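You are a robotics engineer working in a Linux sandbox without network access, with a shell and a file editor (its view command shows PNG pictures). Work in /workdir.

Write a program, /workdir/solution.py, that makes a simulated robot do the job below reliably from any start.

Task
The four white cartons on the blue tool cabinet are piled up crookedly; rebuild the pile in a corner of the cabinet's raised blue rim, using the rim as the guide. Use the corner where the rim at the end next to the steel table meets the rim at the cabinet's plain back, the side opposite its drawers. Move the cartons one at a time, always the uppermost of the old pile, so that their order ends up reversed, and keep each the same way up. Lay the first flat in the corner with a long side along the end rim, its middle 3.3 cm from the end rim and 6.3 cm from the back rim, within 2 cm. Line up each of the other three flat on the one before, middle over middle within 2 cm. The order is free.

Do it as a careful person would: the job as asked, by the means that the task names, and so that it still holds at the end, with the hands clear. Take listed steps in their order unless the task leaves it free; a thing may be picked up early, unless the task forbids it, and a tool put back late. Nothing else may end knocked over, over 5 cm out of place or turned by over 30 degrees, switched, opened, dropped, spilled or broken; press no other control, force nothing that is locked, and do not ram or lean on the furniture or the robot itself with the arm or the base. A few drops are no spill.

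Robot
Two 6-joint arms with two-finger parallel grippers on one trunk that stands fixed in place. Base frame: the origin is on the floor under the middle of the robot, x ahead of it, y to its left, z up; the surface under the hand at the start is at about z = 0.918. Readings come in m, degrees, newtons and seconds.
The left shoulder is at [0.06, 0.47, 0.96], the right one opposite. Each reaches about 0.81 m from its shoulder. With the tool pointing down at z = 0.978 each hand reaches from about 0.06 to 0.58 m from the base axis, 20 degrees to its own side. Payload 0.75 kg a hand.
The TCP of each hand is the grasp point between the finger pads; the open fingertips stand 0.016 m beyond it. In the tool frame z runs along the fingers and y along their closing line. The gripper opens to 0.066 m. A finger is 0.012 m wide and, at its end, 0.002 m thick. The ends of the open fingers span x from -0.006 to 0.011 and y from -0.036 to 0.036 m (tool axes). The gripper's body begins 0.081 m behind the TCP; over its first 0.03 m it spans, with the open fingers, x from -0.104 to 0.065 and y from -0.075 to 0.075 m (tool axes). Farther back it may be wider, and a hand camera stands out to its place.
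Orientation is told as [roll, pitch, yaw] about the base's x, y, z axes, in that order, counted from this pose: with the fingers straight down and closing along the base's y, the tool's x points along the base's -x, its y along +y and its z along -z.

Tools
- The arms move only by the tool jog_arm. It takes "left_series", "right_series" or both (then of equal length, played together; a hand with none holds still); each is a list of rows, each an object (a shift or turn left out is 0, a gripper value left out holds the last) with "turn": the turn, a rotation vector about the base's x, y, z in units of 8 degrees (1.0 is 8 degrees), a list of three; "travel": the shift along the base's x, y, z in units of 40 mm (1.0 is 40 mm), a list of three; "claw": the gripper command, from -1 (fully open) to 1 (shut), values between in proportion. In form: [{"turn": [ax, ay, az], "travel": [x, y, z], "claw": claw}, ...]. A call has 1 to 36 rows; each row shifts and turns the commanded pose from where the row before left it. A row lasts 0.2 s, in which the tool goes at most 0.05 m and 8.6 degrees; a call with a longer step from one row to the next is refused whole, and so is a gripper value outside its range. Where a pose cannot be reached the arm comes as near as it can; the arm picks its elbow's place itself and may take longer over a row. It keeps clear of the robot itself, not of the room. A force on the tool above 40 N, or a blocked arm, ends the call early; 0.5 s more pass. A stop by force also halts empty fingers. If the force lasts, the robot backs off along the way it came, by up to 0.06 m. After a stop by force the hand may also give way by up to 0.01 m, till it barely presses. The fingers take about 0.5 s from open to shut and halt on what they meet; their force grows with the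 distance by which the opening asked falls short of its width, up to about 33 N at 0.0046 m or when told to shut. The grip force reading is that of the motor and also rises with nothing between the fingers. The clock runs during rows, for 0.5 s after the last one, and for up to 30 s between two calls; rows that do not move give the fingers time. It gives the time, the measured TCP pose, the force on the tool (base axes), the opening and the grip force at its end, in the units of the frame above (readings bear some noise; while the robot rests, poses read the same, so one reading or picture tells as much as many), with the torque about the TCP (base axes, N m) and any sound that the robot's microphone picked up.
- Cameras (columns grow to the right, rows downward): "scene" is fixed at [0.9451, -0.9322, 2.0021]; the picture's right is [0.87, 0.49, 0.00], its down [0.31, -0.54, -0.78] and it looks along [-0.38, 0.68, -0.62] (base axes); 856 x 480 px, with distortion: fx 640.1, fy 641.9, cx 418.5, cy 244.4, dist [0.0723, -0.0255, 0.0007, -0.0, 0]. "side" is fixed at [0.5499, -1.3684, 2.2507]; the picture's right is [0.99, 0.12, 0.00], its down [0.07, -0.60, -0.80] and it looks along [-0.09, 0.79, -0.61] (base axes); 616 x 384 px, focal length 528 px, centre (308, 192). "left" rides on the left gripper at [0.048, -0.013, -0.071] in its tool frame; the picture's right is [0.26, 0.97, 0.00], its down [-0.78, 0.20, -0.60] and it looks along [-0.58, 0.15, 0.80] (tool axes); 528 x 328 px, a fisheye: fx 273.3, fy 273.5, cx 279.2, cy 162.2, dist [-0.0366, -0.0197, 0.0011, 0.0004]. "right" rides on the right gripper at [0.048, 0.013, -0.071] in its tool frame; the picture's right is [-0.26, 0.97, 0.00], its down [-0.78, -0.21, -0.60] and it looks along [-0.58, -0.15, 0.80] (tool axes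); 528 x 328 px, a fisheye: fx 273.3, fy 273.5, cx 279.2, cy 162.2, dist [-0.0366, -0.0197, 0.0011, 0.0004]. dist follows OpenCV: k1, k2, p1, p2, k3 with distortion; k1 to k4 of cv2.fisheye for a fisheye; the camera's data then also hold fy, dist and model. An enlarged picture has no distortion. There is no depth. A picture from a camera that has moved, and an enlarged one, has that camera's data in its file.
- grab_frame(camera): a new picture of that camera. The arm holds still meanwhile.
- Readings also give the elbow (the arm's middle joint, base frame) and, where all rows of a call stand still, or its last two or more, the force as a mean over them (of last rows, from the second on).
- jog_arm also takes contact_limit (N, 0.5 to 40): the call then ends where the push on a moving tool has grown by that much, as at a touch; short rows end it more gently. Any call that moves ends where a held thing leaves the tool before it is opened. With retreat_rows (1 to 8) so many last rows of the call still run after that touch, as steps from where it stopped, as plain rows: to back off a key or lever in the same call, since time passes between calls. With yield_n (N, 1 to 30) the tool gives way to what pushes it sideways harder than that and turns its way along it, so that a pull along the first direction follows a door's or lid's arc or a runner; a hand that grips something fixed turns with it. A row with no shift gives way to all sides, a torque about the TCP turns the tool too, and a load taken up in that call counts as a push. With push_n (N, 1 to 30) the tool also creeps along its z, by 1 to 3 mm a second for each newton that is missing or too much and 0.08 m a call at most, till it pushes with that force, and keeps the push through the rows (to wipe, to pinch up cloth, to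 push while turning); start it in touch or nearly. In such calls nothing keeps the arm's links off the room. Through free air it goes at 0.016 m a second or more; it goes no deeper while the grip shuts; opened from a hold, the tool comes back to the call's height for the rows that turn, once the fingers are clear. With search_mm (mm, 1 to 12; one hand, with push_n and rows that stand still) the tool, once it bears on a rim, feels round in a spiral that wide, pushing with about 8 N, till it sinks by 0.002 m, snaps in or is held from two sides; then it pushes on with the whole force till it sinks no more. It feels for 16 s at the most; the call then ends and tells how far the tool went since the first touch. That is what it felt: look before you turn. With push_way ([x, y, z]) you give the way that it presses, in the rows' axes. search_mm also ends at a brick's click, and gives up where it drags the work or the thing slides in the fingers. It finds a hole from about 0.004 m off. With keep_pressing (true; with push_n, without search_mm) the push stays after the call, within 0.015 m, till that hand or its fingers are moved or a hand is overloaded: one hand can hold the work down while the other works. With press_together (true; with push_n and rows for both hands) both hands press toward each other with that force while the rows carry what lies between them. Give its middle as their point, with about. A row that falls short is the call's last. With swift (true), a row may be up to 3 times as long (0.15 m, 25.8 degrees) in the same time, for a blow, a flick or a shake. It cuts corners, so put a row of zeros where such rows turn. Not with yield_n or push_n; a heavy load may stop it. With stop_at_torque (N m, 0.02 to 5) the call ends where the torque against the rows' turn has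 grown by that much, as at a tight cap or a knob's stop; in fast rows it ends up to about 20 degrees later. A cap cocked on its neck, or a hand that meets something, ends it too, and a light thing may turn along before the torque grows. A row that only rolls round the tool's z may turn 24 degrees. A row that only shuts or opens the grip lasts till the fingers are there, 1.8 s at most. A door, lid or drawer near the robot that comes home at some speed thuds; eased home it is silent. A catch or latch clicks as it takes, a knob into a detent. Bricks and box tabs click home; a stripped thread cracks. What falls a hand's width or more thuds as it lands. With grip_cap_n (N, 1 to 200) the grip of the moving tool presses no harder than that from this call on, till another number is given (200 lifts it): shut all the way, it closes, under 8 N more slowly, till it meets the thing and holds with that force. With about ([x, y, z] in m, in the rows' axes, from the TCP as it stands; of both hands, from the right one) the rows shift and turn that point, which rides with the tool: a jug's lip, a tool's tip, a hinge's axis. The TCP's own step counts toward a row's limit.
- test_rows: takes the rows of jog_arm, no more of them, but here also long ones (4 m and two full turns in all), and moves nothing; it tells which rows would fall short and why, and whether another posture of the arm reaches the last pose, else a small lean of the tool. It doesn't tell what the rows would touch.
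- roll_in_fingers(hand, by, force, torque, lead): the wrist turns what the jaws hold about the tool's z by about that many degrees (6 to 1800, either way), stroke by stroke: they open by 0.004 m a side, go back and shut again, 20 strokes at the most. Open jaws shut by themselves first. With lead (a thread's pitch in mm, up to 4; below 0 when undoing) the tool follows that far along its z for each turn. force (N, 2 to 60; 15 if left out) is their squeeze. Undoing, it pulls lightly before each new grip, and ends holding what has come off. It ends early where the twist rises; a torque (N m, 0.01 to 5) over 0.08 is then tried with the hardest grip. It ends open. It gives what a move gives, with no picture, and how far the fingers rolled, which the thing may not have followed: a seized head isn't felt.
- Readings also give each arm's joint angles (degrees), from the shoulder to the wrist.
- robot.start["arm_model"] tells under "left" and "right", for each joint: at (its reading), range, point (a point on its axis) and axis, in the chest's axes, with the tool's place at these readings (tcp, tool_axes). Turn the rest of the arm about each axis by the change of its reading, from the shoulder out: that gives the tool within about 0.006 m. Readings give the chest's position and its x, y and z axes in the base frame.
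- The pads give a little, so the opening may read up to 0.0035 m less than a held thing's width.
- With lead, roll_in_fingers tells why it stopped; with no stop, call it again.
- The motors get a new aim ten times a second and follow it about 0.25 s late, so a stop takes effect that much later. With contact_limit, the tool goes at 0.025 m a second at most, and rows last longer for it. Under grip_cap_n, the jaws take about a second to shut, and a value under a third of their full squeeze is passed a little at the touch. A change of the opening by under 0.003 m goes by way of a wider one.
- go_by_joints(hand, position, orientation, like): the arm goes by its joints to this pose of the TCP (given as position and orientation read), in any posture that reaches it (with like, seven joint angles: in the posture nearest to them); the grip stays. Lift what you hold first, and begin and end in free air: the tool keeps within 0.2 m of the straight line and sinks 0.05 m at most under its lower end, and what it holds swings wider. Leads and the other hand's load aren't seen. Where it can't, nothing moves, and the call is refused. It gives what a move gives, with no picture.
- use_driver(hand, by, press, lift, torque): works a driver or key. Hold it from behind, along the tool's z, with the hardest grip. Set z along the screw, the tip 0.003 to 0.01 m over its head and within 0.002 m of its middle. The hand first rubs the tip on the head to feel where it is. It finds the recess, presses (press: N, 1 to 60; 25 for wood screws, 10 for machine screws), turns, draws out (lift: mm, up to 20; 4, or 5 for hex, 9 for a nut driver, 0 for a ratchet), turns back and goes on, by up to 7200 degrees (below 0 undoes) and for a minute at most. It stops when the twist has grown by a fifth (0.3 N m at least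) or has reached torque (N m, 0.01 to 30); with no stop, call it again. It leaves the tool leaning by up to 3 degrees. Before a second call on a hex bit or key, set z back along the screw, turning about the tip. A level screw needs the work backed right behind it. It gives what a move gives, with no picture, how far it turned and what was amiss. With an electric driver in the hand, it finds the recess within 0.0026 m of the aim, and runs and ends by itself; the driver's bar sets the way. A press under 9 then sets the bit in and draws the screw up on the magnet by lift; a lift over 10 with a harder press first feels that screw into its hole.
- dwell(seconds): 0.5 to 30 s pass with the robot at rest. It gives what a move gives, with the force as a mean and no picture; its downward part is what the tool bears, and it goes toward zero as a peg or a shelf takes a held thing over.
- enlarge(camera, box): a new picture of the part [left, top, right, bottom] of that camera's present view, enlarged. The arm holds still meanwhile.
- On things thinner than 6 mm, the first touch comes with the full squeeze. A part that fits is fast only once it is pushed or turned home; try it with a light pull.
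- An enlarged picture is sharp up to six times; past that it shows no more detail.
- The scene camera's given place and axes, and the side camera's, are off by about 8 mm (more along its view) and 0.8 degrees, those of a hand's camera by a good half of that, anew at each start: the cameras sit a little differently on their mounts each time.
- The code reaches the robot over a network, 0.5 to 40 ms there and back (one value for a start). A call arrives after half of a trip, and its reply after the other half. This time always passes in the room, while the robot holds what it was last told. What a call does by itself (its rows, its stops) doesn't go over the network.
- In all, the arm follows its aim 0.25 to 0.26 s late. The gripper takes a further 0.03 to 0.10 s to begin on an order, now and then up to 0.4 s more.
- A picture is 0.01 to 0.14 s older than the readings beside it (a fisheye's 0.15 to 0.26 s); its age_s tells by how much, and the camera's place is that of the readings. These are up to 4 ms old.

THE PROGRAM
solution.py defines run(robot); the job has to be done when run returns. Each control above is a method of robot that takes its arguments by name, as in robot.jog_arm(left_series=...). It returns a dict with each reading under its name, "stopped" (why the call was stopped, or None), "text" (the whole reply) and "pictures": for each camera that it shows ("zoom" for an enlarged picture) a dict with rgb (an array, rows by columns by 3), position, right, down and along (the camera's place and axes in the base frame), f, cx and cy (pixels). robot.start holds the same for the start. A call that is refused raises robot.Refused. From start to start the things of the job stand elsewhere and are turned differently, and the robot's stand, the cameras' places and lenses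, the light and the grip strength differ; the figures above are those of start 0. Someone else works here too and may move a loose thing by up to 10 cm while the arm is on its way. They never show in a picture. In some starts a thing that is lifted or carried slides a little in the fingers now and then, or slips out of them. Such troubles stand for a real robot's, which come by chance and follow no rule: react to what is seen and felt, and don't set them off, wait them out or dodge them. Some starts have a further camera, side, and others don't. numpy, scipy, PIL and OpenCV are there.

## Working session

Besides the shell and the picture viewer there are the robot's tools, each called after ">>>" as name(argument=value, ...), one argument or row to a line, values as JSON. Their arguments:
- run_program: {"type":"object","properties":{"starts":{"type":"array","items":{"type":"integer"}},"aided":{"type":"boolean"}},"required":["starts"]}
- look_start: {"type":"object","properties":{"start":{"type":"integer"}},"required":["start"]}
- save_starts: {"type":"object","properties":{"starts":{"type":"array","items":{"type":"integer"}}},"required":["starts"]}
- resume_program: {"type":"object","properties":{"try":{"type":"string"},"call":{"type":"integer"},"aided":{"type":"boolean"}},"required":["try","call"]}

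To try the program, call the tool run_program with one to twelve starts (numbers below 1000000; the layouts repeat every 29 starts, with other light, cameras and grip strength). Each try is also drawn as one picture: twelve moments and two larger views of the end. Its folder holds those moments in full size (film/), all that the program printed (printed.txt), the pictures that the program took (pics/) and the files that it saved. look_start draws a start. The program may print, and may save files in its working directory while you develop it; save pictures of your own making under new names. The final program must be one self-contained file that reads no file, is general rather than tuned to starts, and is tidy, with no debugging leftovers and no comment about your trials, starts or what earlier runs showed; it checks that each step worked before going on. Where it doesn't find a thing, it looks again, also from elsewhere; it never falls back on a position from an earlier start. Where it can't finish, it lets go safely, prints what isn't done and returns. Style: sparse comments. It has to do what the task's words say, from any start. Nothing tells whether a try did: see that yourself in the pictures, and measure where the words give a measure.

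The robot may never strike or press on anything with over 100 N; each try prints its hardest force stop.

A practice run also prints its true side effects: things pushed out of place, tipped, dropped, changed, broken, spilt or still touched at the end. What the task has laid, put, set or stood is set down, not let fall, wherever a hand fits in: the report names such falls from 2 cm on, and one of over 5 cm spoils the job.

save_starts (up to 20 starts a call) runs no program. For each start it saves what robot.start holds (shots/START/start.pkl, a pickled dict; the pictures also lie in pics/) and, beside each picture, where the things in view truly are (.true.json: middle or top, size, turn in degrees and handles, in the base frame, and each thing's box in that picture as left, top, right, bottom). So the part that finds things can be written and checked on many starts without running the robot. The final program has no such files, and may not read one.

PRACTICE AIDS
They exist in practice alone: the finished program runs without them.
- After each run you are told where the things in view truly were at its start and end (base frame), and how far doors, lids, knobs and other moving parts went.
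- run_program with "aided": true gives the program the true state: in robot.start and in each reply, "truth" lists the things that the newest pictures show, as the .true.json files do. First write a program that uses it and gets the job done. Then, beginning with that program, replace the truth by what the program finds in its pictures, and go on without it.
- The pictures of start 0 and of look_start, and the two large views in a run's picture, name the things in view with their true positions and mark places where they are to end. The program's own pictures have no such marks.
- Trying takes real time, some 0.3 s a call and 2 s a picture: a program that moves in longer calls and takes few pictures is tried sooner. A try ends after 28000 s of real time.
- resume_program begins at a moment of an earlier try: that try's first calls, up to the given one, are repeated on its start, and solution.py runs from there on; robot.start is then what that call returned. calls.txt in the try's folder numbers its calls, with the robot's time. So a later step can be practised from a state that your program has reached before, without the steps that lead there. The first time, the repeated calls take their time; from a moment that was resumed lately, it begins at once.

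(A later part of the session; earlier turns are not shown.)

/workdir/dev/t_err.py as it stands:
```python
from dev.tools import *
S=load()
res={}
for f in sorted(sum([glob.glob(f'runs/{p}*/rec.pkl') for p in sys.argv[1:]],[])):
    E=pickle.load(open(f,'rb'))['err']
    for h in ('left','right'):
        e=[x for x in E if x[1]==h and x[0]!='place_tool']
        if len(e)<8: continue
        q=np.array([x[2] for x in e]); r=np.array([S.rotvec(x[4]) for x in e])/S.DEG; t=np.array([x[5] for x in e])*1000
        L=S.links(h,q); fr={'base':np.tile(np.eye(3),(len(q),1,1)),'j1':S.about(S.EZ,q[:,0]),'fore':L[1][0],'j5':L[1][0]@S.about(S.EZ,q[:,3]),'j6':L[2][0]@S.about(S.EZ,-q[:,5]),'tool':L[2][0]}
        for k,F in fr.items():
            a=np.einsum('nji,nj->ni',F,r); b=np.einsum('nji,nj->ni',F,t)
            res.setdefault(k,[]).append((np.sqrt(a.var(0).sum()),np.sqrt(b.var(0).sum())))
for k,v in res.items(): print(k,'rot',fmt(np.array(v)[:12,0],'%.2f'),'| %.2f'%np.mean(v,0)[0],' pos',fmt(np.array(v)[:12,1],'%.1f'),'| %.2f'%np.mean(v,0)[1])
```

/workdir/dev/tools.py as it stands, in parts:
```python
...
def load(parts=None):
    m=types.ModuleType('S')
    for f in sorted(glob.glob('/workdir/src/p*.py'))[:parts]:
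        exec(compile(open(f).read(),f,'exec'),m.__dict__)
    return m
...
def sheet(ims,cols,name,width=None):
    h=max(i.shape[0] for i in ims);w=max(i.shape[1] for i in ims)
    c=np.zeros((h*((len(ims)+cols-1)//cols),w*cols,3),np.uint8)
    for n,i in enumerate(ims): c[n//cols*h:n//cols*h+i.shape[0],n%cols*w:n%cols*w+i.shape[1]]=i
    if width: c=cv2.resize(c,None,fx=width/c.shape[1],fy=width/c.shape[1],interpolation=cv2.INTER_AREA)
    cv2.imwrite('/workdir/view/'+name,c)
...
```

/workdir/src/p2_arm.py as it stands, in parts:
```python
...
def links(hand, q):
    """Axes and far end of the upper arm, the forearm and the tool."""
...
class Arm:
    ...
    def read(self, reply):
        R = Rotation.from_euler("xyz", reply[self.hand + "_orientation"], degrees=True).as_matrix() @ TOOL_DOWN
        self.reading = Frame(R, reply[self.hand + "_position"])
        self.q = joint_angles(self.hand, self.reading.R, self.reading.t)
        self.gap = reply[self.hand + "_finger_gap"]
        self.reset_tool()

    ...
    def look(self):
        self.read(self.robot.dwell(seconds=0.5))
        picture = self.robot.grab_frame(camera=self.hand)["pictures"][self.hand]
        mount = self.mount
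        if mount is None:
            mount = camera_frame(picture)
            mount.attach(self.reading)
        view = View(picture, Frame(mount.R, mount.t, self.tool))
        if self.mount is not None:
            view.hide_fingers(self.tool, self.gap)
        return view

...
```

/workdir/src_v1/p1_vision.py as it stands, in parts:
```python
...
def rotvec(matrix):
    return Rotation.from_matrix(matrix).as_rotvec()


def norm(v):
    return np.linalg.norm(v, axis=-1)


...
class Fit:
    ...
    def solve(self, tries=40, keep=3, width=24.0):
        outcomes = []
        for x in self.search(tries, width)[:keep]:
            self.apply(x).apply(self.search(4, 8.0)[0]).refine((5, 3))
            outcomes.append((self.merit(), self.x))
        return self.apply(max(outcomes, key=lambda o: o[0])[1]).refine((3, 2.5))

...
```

View /workdir/view/a.png

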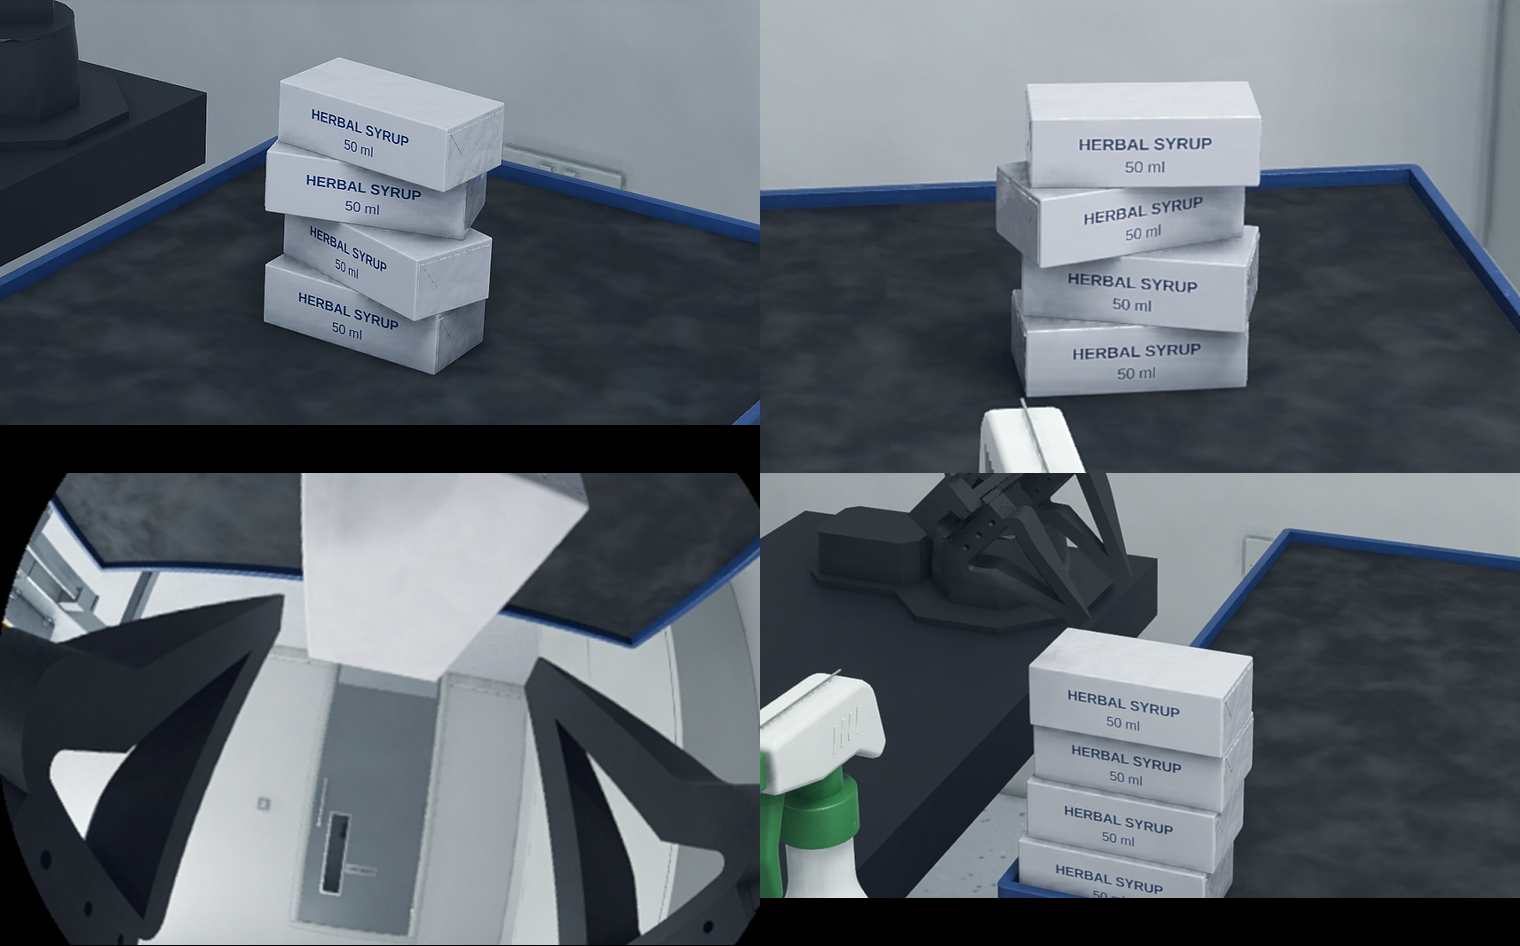

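```bash
cd /workdir && cat > /tmp/a.py <<'E'
from dev.tools import *
ims=[]
for s in (4,1,9,8):
    f=sorted(glob.glob(f'/workdir/runs/010_start{s}/pics/*left.png'))[1]
    ims.append(cv2.resize(cv2.imread(f)[:200,130:430],None,fx=2,fy=2,interpolation=cv2.INTER_CUBIC))
sheet(ims,2,'a.png')
E
./py /tmp/a.py; cat > dev/t_miss.py <<'E'
from dev.tools import *
import collections
S=load()
G=collections.defaultdict(list)
for d in sorted(glob.glob('/workdir/runs/%s*'%sys.argv[1])):
    for h,q0,q1,qt,aR,at,by,miss,load_,who in pickle.load(open(d+'/rec.pkl','rb'))['mov']:
        if S.norm(miss)>.06: continue
        G[who,'far' if q1[2]<38*S.DEG else 'near'].append(np.r_[miss*1000,(q1-qt)/S.DEG*np.sign(qt-q0),S.norm(by)*1000])
for k,v in sorted(G.items()):
    v=np.array(v); print('%-22s'%' '.join(k),'%3d'%len(v),'by %4.0f'%np.median(v[:,-1]),'rms',fmt(np.sqrt((v[:,:3]**2).mean(0)),'%4.1f'),'zmean %4.1f'%v[:,2].mean(),'over',fmt(np.median(v[:,3:9],0),'%5.2f'),'sd',fmt(v[:,3:9].std(0),'%4.2f'))
E
./py dev/t_miss.py 010; ./py dev/t_err.py 010
```

```text
centre_on far            2 by    2 rms  0.6  0.1  2.6 zmean  1.0 over  0.06 -0.27 -0.30  0.05 -0.33  0.00 sd 0.05 0.17 0.19 0.15 0.27 0.08
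centre_on near          19 by    2 rms  0.7  0.6  0.5 zmean  0.3 over -0.03  0.01  0.00  0.03 -0.03  0.06 sd 0.10 0.05 0.14 0.23 0.15 0.26
pick far                16 by   16 rms  1.0  1.2  6.0 zmean -1.8 over  0.01 -0.16  0.37 -0.03  0.17  0.29 sd 0.13 0.40 0.76 0.20 0.28 0.44
pick near              102 by   14 rms  0.9  0.9  2.7 zmean -1.0 over -0.01 -0.06  0.16  0.02  0.10  0.01 sd 0.09 0.30 0.31 0.23 0.25 0.27
place far               13 by   17 rms  1.2  1.2  4.9 zmean -2.7 over -0.09 -0.60  0.04 -0.02  0.12  0.06 sd 0.09 0.48 0.84 0.13 0.43 0.31
place near              45 by   23 rms  0.8  1.2  4.1 zmean -1.8 over -0.05 -0.30  0.05  0.02 -0.04  0.04 sd 0.09 0.40 0.41 0.20 0.24 0.26
set_down far             4 by    6 rms  0.2  0.7  4.2 zmean  4.0 over  0.03 -0.08  0.17  0.37  0.20 -0.17 sd 0.06 0.60 0.76 0.38 0.46 0.47
set_down near           38 by    4 rms  0.5  0.7  3.9 zmean  3.6 over  0.01 -0.26 -0.08  0.17  0.02 -0.09 sd 0.05 0.32 0.29 0.27 0.26 0.30
settle far               5 by    7 rms  0.7  0.8  3.2 zmean  0.4 over -0.05 -0.25  0.29 -0.04  0.25  0.21 sd 0.09 0.18 0.59 0.04 0.27 0.35
settle near              3 by    5 rms  1.3  0.7  2.3 zmean  1.2 over  0.04 -0.19 -0.12  0.19  0.09  0.20 sd 0.07 0.18 0.07 0.16 0.23 0.10
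travel far               8 by  230 rms  1.3  1.9  9.7 zmean -4.9 over  0.16  0.68  0.48  0.39  0.47  0.60 sd 0.14 0.84 1.75 0.86 0.72 0.72
travel near             57 by  238 rms  1.1  2.2  7.6 zmean  0.3 over  0.18  0.22 -0.46  0.53  0.11  0.26 sd 0.45 0.56 1.29 0.86 0.78 0.83
work near               16 by  200 rms  0.9  0.8  3.7 zmean  3.1 over  0.62  0.02 -0.47  0.01  0.29  0.44 sd 0.52 0.19 0.41 0.35 0.49 0.43
base rot 0.54 0.73 0.80 1.00 0.73 | 0.76  pos 3.4 1.7 2.8 3.1 2.3 | 2.67
j1 rot 0.56 0.67 0.63 1.01 0.83 | 0.74  pos 3.8 1.8 3.3 3.1 2.7 | 2.93
fore rot 0.60 0.63 0.56 0.89 0.87 | 0.71  pos 4.0 1.8 3.2 2.9 2.7 | 2.90
j5 rot 0.48 0.55 0.47 0.88 0.85 | 0.65  pos 4.0 1.8 3.3 3.0 2.9 | 2.99
j6 rot 0.45 0.55 0.45 0.93 0.78 | 0.63  pos 3.5 1.8 3.2 3.3 3.0 | 2.98
tool rot 0.61 0.74 0.84 1.08 0.81 | 0.82  pos 3.4 1.8 3.0 3.2 2.6 | 2.83
```

View /workdir/view/a.png

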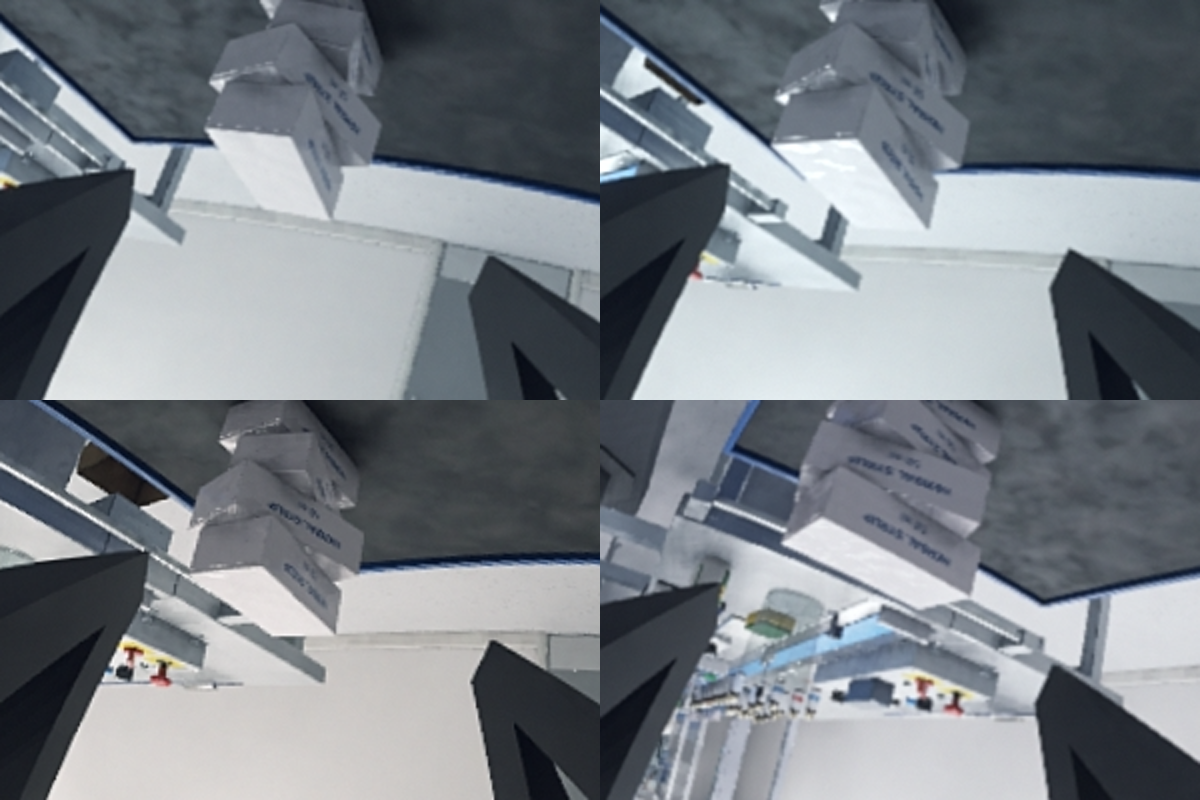

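```bash
cd /workdir && cat > dev/t_slide.py <<'E'
from dev.tools import *
from scipy.spatial.transform import Rotation
S=load()
for d in sorted(sum((glob.glob('/workdir/runs/%s*'%a) for a in sys.argv[1:]),[])):
    try: log=pickle.load(open(d+'/rec.pkl','rb'))['log']
    except: continue
    out=[];first=None
    for n,k,r in log:
        hs=[h for h in S.HANDS if 0.03<r.get(h+'_finger_gap',1)<0.062]
        if n=='jog_arm' and r.get('stopped'): out.append('STOP gap %s'%[(r[h+'_finger_gap'],r[h+'_grip_force']) for h in S.HANDS])
        if n=='jog_arm' and not hs and first is not None: first=None; out.append('|')
        if n!='grab_frame' or not hs or not r.get('truth'): continue
        h=hs[0]; T=r['truth']; T=T['things'] if isinstance(T,dict) else T
        cs=[x for x in T if 'carton' in x['name']]
        if not cs: continue
        p=np.array(r[h+'_position']); c=min(cs,key=lambda x:S.norm(np.array(x['centre'])-p))
        R=Rotation.from_euler('xyz',r[h+'_orientation'],degrees=True).as_matrix()@S.TOOL_DOWN
        l=(np.array(c['centre'])-p)@R*1000
        if first is None: first=l
        out.append(fmt(l-first,'%.0f').replace(' ',',')+'/%s'%c['tilt'])
    print(d[14:],' '.join(out))
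E
./py dev/t_slide.py 006 008 010; python3 - <<'E'
import pickle
for s in (6,26):
    log=pickle.load(open(f'/workdir/runs/010_start{s}/rec.pkl','rb'))['log']
    print(log[-1][2]['text'][-700:]); print(len(log[-1][1]['left_series']))
E
```

```text
008_start10 
008_start2 STOP gap [(0.0, 16.5), (0.0661, 0.0)]
008_start26 
008_start5 
010_start1 
010_start26 STOP gap [(0.0002, 25.7), (0.0661, 0.1)]
010_start3 
010_start4 STOP gap [(0.0002, 26.0), (0.066, 0.1)]
010_start6 STOP gap [(0.0002, 23.6), (0.066, 0.0)]
010_start7 
010_start8 
010_start9 
0.0002
left_grip_force: 23.6
left_joint angles: [62.0, 9.3, 0.0, 86.1, -37.0, 66.0, 68.5]
left_elbow: [0.1131, 0.3778, 1.2448]
right_position: [0.1291, -0.3705, 1.1615]
right_orientation: [-0.2, -0.4, 0.1]
right_contact_force: [0.3, 0.3, 0.3]
right_ft_torque: [-0.01, 0.0, 0.04]
right_finger_gap: 0.066
right_grip_force: 0.0
right_joint angles: [56.1, -40.1, 0.0, 103.7, -0.5, 116.4, 55.7]
right_elbow: [-0.0234, -0.5925, 1.2276]
left joints allow a turn about the tool's z of: [240.0, -100.0]
chest position: [-0.0, -0.0001, 0.9599]
chest axes: [[1.0, 0.0, 0.0], [0.0, 1.0, 0.0], [0.0, 0.0, 1.0]]
stopped in row 8 (left hand): the held thing left the tool; the commanded pose is now the measured one
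8
0002
left_grip_force: 25.7
left_joint angles: [62.3, 37.9, 0.0, 47.1, -52.3, 63.1, 70.9]
left_elbow: [0.1678, 0.2653, 1.1606]
right_position: [0.1283, -0.3713, 1.1657]
right_orientation: [0.5, -0.3, -0.2]
right_contact_force: [-0.5, 1.7, -0.5]
right_ft_torque: [0.02, -0.02, -0.01]
right_finger_gap: 0.0661
right_grip_force: 0.1
right_joint angles: [55.2, -40.2, 0.0, 102.9, 0.1, 116.8, 55.3]
right_elbow: [-0.0269, -0.5907, 1.2251]
left joints allow a turn about the tool's z of: [240.0, -100.0]
chest position: [0.0, 0.0001, 0.96]
chest axes: [[1.0, 0.0, 0.0], [0.0, 1.0, 0.0], [0.0, 0.0, 1.0]]
stopped in row 10 (left hand): the held thing left the tool; the commanded pose is now the measured one
22
```

```bash
cd /workdir && python3 - <<'E'
import pickle
log=pickle.load(open(f'/workdir/runs/010_start1/rec.pkl','rb'))['log']
for n,k,r in log[24:29]: print(n,[a for a in r.keys() if 'gap' in a or a in('truth','stopped')], r.get('left_finger_gap'))
E
sed -i "s/^        hs=\[h for h in S.HANDS.*/        if 'left_finger_gap' in r: last=r\n        r={**last,**r}; hs=[h for h in S.HANDS if 0.03<r.get(h+'_finger_gap',1)<0.062]/" dev/t_slide.py; ./py dev/t_slide.py 006 008 010
```

```text
jog_arm ['stopped', 'left_finger_gap', 'right_finger_gap', 'truth'] 0.0584
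dwell ['stopped', 'left_finger_gap', 'right_finger_gap', 'truth'] 0.0584
grab_frame ['stopped', 'truth'] None
jog_arm ['stopped', 'left_finger_gap', 'right_finger_gap', 'truth'] 0.0584
dwell ['stopped', 'left_finger_gap', 'right_finger_gap', 'truth'] 0.0584
008_start10 0,0,0/1 0,1,2/1 1,2,2/1 | 0,0,0/0 4,-0,1/1 3,-1,1/1 | 0,0,0/1 0,1,1/1 -1,1,1/0 | 0,0,0/1 3,-1,-1/1 4,-1,-1/1 | 0,0,0/0 2,0,-1/1 2,1,-2/1 |
008_start2 0,0,0/0 STOP gap [(0.0, 16.5), (0.0661, 0.0)] |
008_start26 
008_start5 0,0,0/0 -3,-3,-1/2 -3,-4,-0/0 | 0,0,0/1 -2,-2,1/2 -3,-3,1/1 | 0,0,0/0 1,-2,-2/0 0,-2,-1/0 |
010_start1 0,0,0/1 -2,1,1/2 -3,1,1/1 | 0,0,0/1 1,1,1/1 -0,1,1/0 1,1,2/1 0,1,1/1 | 0,0,0/1 3,-2,5/1 3,-1,5/0 2,-1,5/1 | 0,0,0/0 -2,1,0/1 -2,1,0/1 -2,1,0/0 | 0,0,0/1 0,3,1/2 -0,2,1/0 |
010_start26 0,0,0/1 STOP gap [(0.0002, 25.7), (0.0661, 0.1)] |
010_start3 0,0,0/0 -1,0,0/1 -0,-0,0/0 | 0,0,0/0 -1,0,-0/1 -1,0,1/0 | 0,0,0/0 0,-1,1/1 0,-1,2/0 | 0,0,0/0 -1,-1,0/1 -0,-1,0/0 |
010_start4 0,0,0/0 STOP gap [(0.0002, 26.0), (0.066, 0.1)] |
010_start6 STOP gap [(0.0002, 23.6), (0.066, 0.0)]
010_start7 0,0,0/0 2,-0,-0/1 2,-0,-0/1 | 0,0,0/1 0,1,-1/1 1,-0,-1/1 | 0,0,0/0 4,-1,5/2 4,-0,6/1 |
010_start8 0,0,0/1 0,-3,-2/0 -0,-4,-2/0 | 0,0,0/0 1,-1,1/0 1,-2,1/1 1,-1,1/1 | 0,0,0/0 1,-2,-2/2 2,-2,-2/1 | 0,0,0/0 1,0,0/1 2,-0,-0/0 |
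010_start9 0,0,0/0 1,-0,1/1 1,-1,0/1 | 0,0,0/0 0,-0,1/2 1,-0,1/0 1,-1,1/1 | 0,0,0/1 1,1,-1/0 1,1,-1/0 | 0,0,0/1 1,-0,0/2 0,1,-0/0 | 0,0,0/0 2,-1,-0/1 2,-0,1/1 |
```

```bash
cd /workdir && for s in 6 1 3 4 7 8 9 26; do echo == $s; grep -h 'cab \|calibrate\|place_tool' runs/010_start$s/dbg.txt | cut -c12-130;  grep -h 'watch ' runs/010_start$s/dbg.txt | head -1| cut -c12-130; done
```

```text
== 6
   cab 0.547 0.230 0.890 -0.0
 calibrate left 0.95/119 2.7 -1.2 -5.8 -0.1 -0.2 -0.2
 place_tool 0.3s 100/59 76/42 70/43 90/48 83/79  err 0.0 0.0 -9.0 r 3.5 -1.0 1.3  vs truth -0.6 1.1 -1.0 yaw 0.5 tilt 0
 watch 0.2s 99/58 0/0 0/0 0/0 99/75  err -3.9 -19.6 7.9 r 0.2 -4.6 -1.9  vs truth -0.5 -0.0 -0.8 yaw 0.1 tilt 0.5/0
== 1
   cab 0.559 0.235 0.890 -0.3
 calibrate left 0.99/123 -1.0 1.3 -5.1 0.4 0.0 -0.3
 place_tool 0.2s 98/78 83/22 69/24 87/64 83/80  err 0.0 0.0 -0.5 r -0.2 1.9 -0.4  vs truth -0.0 -0.2 -0.4 yaw 0.4 tilt 
 calibrate right 0.91/121 0.4 1.4 -4.7 0.3 -0.1 0.2
 place_tool 0.2s 98/87 82/14 79/44 92/91 98/57  err 5.5 -10.9 -7.6 r 0.2 4.6 -3.5  vs truth -0.5 0.1 -0.7 yaw 0.3 tilt 
 watch 0.1s 97/64 0/0 0/0 67/3 98/76  err 3.3 1.2 -3.2 r 0.2 1.5 1.1  vs truth 0.4 -1.5 -0.4 yaw -0.2 tilt 0.4/0
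== 3
   cab 0.498 0.173 0.890 0.0
 calibrate right 1.00/128 4.1 4.0 3.3 0.1 -0.3 0.2
 place_tool 0.2s 100/58 100/17 86/49 89/36 87/70  err 0.0 0.0 3.1 r 1.1 -1.2 -1.8  vs truth 0.7 0.5 -0.4 yaw 0.1 tilt 0
 watch 0.2s 100/38 0/0 0/0 94/32 97/95  err 0.2 1.9 2.5 r -0.2 -1.5 -2.4  vs truth 2.3 1.7 -0.4 yaw -0.5 tilt 0.2/0
== 4
   cab 0.600 0.136 0.890 -0.1
 calibrate left 0.99/129 -2.8 -1.3 -0.4 0.1 0.2 0.2
 place_tool 0.3s 99/78 88/20 89/29 92/60 90/73  err 0.0 0.0 6.1 r -6.7 1.1 2.0  vs truth -0.4 -0.1 -0.4 yaw 0.1 tilt 0.
 watch 0.1s 100/78 0/0 0/0 50/2 100/87  err 2.2 1.6 -3.1 r -6.1 2.4 1.8  vs truth -0.2 -2.6 -0.3 yaw -0.1 tilt 0.5/0
== 7
   cab 0.494 0.325 0.890 0.2
 calibrate left 0.96/132 -1.3 -0.8 4.0 0.1 -0.3 -0.1
 place_tool 0.3s 100/60 97/25 92/34 89/61 87/73  err 0.0 0.0 1.4 r -0.8 -1.1 -0.9  vs truth -2.3 3.2 -1.0 yaw 0.4 tilt 
 watch 0.2s 100/52 0/0 0/0 32/3 99/81  err 8.4 -1.1 -0.0 r -0.9 0.7 -1.6  vs truth 0.7 1.6 -0.9 yaw -0.5 tilt 0.4/0
== 8
   cab 0.493 0.174 0.890 0.1
 calibrate right 1.00/122 5.1 1.8 -1.8 -0.1 -0.1 0.1
 place_tool 0.3s 97/100 80/35 92/48 77/50 99/70  err 0.0 0.0 1.7 r 1.2 2.2 -0.3  vs truth 0.1 2.0 -1.0 yaw 0.3 tilt 0.5
 calibrate left 0.96/120 2.8 2.3 -4.9 0.2 -0.0 -0.4
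 place_tool 0.2s 98/55 66/20 81/29 86/51 91/73  err 0.1 5.2 5.3 r -2.9 0.1 -0.6  vs truth 0.1 2.0 -1.0 yaw 0.3 tilt 0.5
 watch 0.2s 99/61 0/0 0/0 85/13 94/99  err 5.0 -2.1 -3.6 r 1.1 2.3 -0.6  vs truth 1.6 -0.2 -0.8 yaw -0.3 tilt 0.4/0
== 9
   cab 0.552 0.226 0.890 0.0
 calibrate left 0.99/125 -5.1 -2.2 -3.4 0.2 -0.1 -0.3
 place_tool 0.3s 99/62 91/40 89/35 92/58 91/70  err 0.0 0.0 1.4 r 0.9 -1.4 -1.1  vs truth -1.1 1.1 -0.5 yaw -0.2 tilt 0
 calibrate right 0.98/136 -1.6 -0.2 5.7 0.2 -0.3 -0.0
 place_tool 0.2s 100/98 100/11 31/10 98/72 98/40  err -3.3 -1.1 0.8 r 1.8 1.5 -1.0  vs truth -1.3 1.5 -0.6 yaw 0.3 tilt
 watch 0.2s 99/50 0/0 0/0 0/0 99/90  err 0.1 -7.5 1.8 r 1.0 -1.2 -1.3  vs truth -0.4 0.9 -0.4 yaw -0.3 tilt 0.4/0
== 26
   cab 0.500 0.137 0.890 0.2
 calibrate left 1.00/129 -0.2 2.3 0.7 -0.3 0.2 0.0
 place_tool 0.3s 99/74 94/47 80/34 83/56 90/72  err 0.0 0.0 1.5 r 2.5 -1.8 -0.9  vs truth -0.6 0.2 -0.0 yaw 0.5 tilt 0.
 watch 0.2s 100/33 0/0 0/0 0/0 98/86  err 4.3 0.2 2.8 r 3.2 -0.7 -0.6  vs truth 0.6 0.2 0.0 yaw 0.5 tilt 0.5/0
```

```bash
cd /workdir && cat > dev/t_err2.py <<'E'
from dev.tools import *
from scipy.optimize import minimize
S=load(); D=S.DEG
def jac(hand,q):
    R,t=S.links(hand,q)[2]; cols=[]
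    for j in range(6):
        d=np.zeros(6); d[j]=1e-5; R2,t2=S.links(hand,q+d)[2]
        cols.append(np.r_[t2-t,S.rotvec(R2@R.T)]/1e-5)
    Z=np.zeros((3,3))
    lag=np.array(cols).T
    return np.c_[lag,np.block([[R,Z],[Z,R]]),np.eye(6)]
sets=[]
for d in sorted(sum((glob.glob('/workdir/runs/%s*'%a) for a in sys.argv[1:]),[])):
    try: E=pickle.load(open(d+'/rec.pkl','rb'))['err']
    except: continue
    for hand in S.HANDS:
        rows=[];last=None
        for n,h,q,R,eR,et,ld in E:
            if h!=hand: continue
            if last is not None and np.abs(q-last).max()<12*D: continue
            last=q; rows.append((jac(h,q),np.r_[et,S.rotvec(eR)],q))
        if len(rows)>1: sets.append((d[14:],hand,rows))
def cov(p):
    s=np.exp(p); return np.r_[s[:6]*D,[s[6]*.001]*3,[s[7]*D]*3,[s[8]*.001]*3,[s[9]*D]*3]**2,np.r_[[s[10]*.001]*3,[s[11]*D]*3]**2
def nll(p):
    P,N=cov(p); tot=0
    for _,_,rows in sets:
        J=np.concatenate([r[0] for r in rows]); y=np.concatenate([r[1] for r in rows])
        K=(J*P)@J.T+np.diag(np.tile(N,len(rows)))
        tot+=y@np.linalg.solve(K,y)+np.linalg.slogdet(K)[1]
    return tot/2
p=minimize(nll,np.log([.3,.3,.3,1,1,1,3,1,3,1,2,.5]),method='L-BFGS-B',bounds=[(-4,3)]*12).x
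print('joints',fmt(np.exp(p[:6]),'%.2f'),'tool mm/deg, base mm/deg, noise mm/deg',fmt(np.exp(p[6:]),'%.2f'))
P0,N=cov(p); A=[];B=[]
for name,hand,rows in sets:
    x=np.zeros(18);P=np.diag(P0);prev=None;res=0
    for J,y,q in rows:
        if prev is not None:
            a=y-prev; b=y-J@x; A.append([S.norm(a[:3])*1000,S.norm(a[3:])/D]); B.append([S.norm(b[:3])*1000,S.norm(b[3:])/D])
        K=P@J.T@np.linalg.inv(J@P@J.T+np.diag(N)); x=x+K@(y-J@x); P=P-K@J@P; prev=y
    print(name,hand[0],len(rows),'j',fmt(x[:6]/D,'%4.1f'),'t',fmt(x[6:9]*1000,'%3.0f'),fmt(x[9:12]/D,'%4.1f'),'b',fmt(x[12:15]*1000,'%3.0f'),fmt(x[15:]/D,'%4.1f'))
for n,v in (('last',A),('model',B)): v=np.array(v); print(n,len(v),'rms',np.sqrt((v**2).mean(0)).round(2),'max',v.max(0).round(1),'p95',np.percentile(v,95,axis=0).round(1))
E
./py dev/t_err2.py 008 010; python3 - <<'E'
import pickle,numpy as np
for e in pickle.load(open('/workdir/runs/010_start6/rec.pkl','rb'))['err'][:2]: print(np.degrees(e[2]).round())
E
```

```text
joints 0.87 0.12 0.02 2.23 0.98 1.89 tool mm/deg, base mm/deg, noise mm/deg 1.71 0.02 2.33 0.36 1.14 0.30
008_start10 l 5 j  0.4  0.1  0.0 -0.2 -0.4 -2.2 t  -1  -1   2  0.0  0.0 -0.0 b  -1   1  -0  0.1  0.2 -0.1
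008_start10 r 7 j -0.7  0.0 -0.0  2.0 -0.9  1.1 t  -2   0   0  0.0  0.0  0.0 b  -1  -0   1  0.0  0.2 -0.3
008_start2 l 2 j -0.4 -0.0  0.0  0.9  0.4 -1.8 t   1  -1   1 -0.0  0.0 -0.0 b   1  -1  -1  0.0  0.1  0.1
008_start26 l 2 j  0.4  0.0  0.0  0.8  0.1  2.7 t  -0  -2   0 -0.0  0.0  0.0 b  -1  -2   1  0.4  0.1  0.3
008_start5 r 7 j -0.8 -0.0 -0.0  2.7  1.0  1.6 t  -1   1  -0  0.0  0.0  0.0 b   1   3   1 -0.2  0.1 -0.2
010_start1 l 10 j -0.3  0.1 -0.0 -0.8  1.1 -0.4 t  -1   0   1  0.0  0.0 -0.0 b   5   2   0  0.4  0.3 -0.0
010_start1 r 3 j -1.4 -0.0 -0.0  3.0  1.9  2.3 t   0  -1  -1  0.0  0.0  0.0 b   3  -0   0 -0.0  0.3 -0.1
010_start26 l 2 j  0.4 -0.0  0.0  0.7  0.1  2.7 t  -0  -2   0 -0.0  0.0  0.0 b  -1  -2   1  0.4  0.0  0.3
010_start3 r 10 j  0.6  0.1  0.0 -1.8 -0.0  2.6 t   0  -0   0  0.0 -0.0  0.0 b  -2  -0   0 -0.3  0.1 -0.2
010_start4 l 2 j  1.5 -0.1 -0.0 -4.8 -1.2 -2.0 t   1   1  -1  0.0  0.0 -0.0 b   1   3   0 -0.4  0.2 -0.0
010_start6 l 2 j -1.7  0.1  0.0  4.0 -1.8 -0.8 t   1  -3  -0 -0.0 -0.0 -0.0 b  -1  -4  -1  0.1 -0.3  0.3
010_start7 l 8 j  0.6 -0.1  0.0 -1.3 -0.8  1.9 t  -1  -2  -1  0.0  0.0  0.0 b   2   1  -1 -0.4  0.3 -0.1
010_start8 r 9 j -0.8 -0.1 -0.0  2.2  0.1  0.5 t   1   1  -2  0.0  0.0  0.0 b   2   2   1  0.0  0.2 -0.1
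010_start9 l 9 j -0.4 -0.0 -0.0  0.6 -0.9  1.1 t   1  -2  -1 -0.0 -0.0  0.0 b   1  -1  -1  0.6  0.2  0.1
010_start9 r 3 j -0.3 -0.0 -0.0  1.1 -0.5  1.7 t   1  -1  -1 -0.0 -0.0  0.0 b  -2  -1   0  0.1 -0.2  0.0
last 66 rms [5.17 1.44] max [26.2  5.8] p95 [7.6 2.2]
model 66 rms [3.39 0.69] max [12.   1.5] p95 [7.6 1.3]
[  0. -17.  94. -42.  88.  68.]
[-67.  18.  72.  41.  69. -71.]
```

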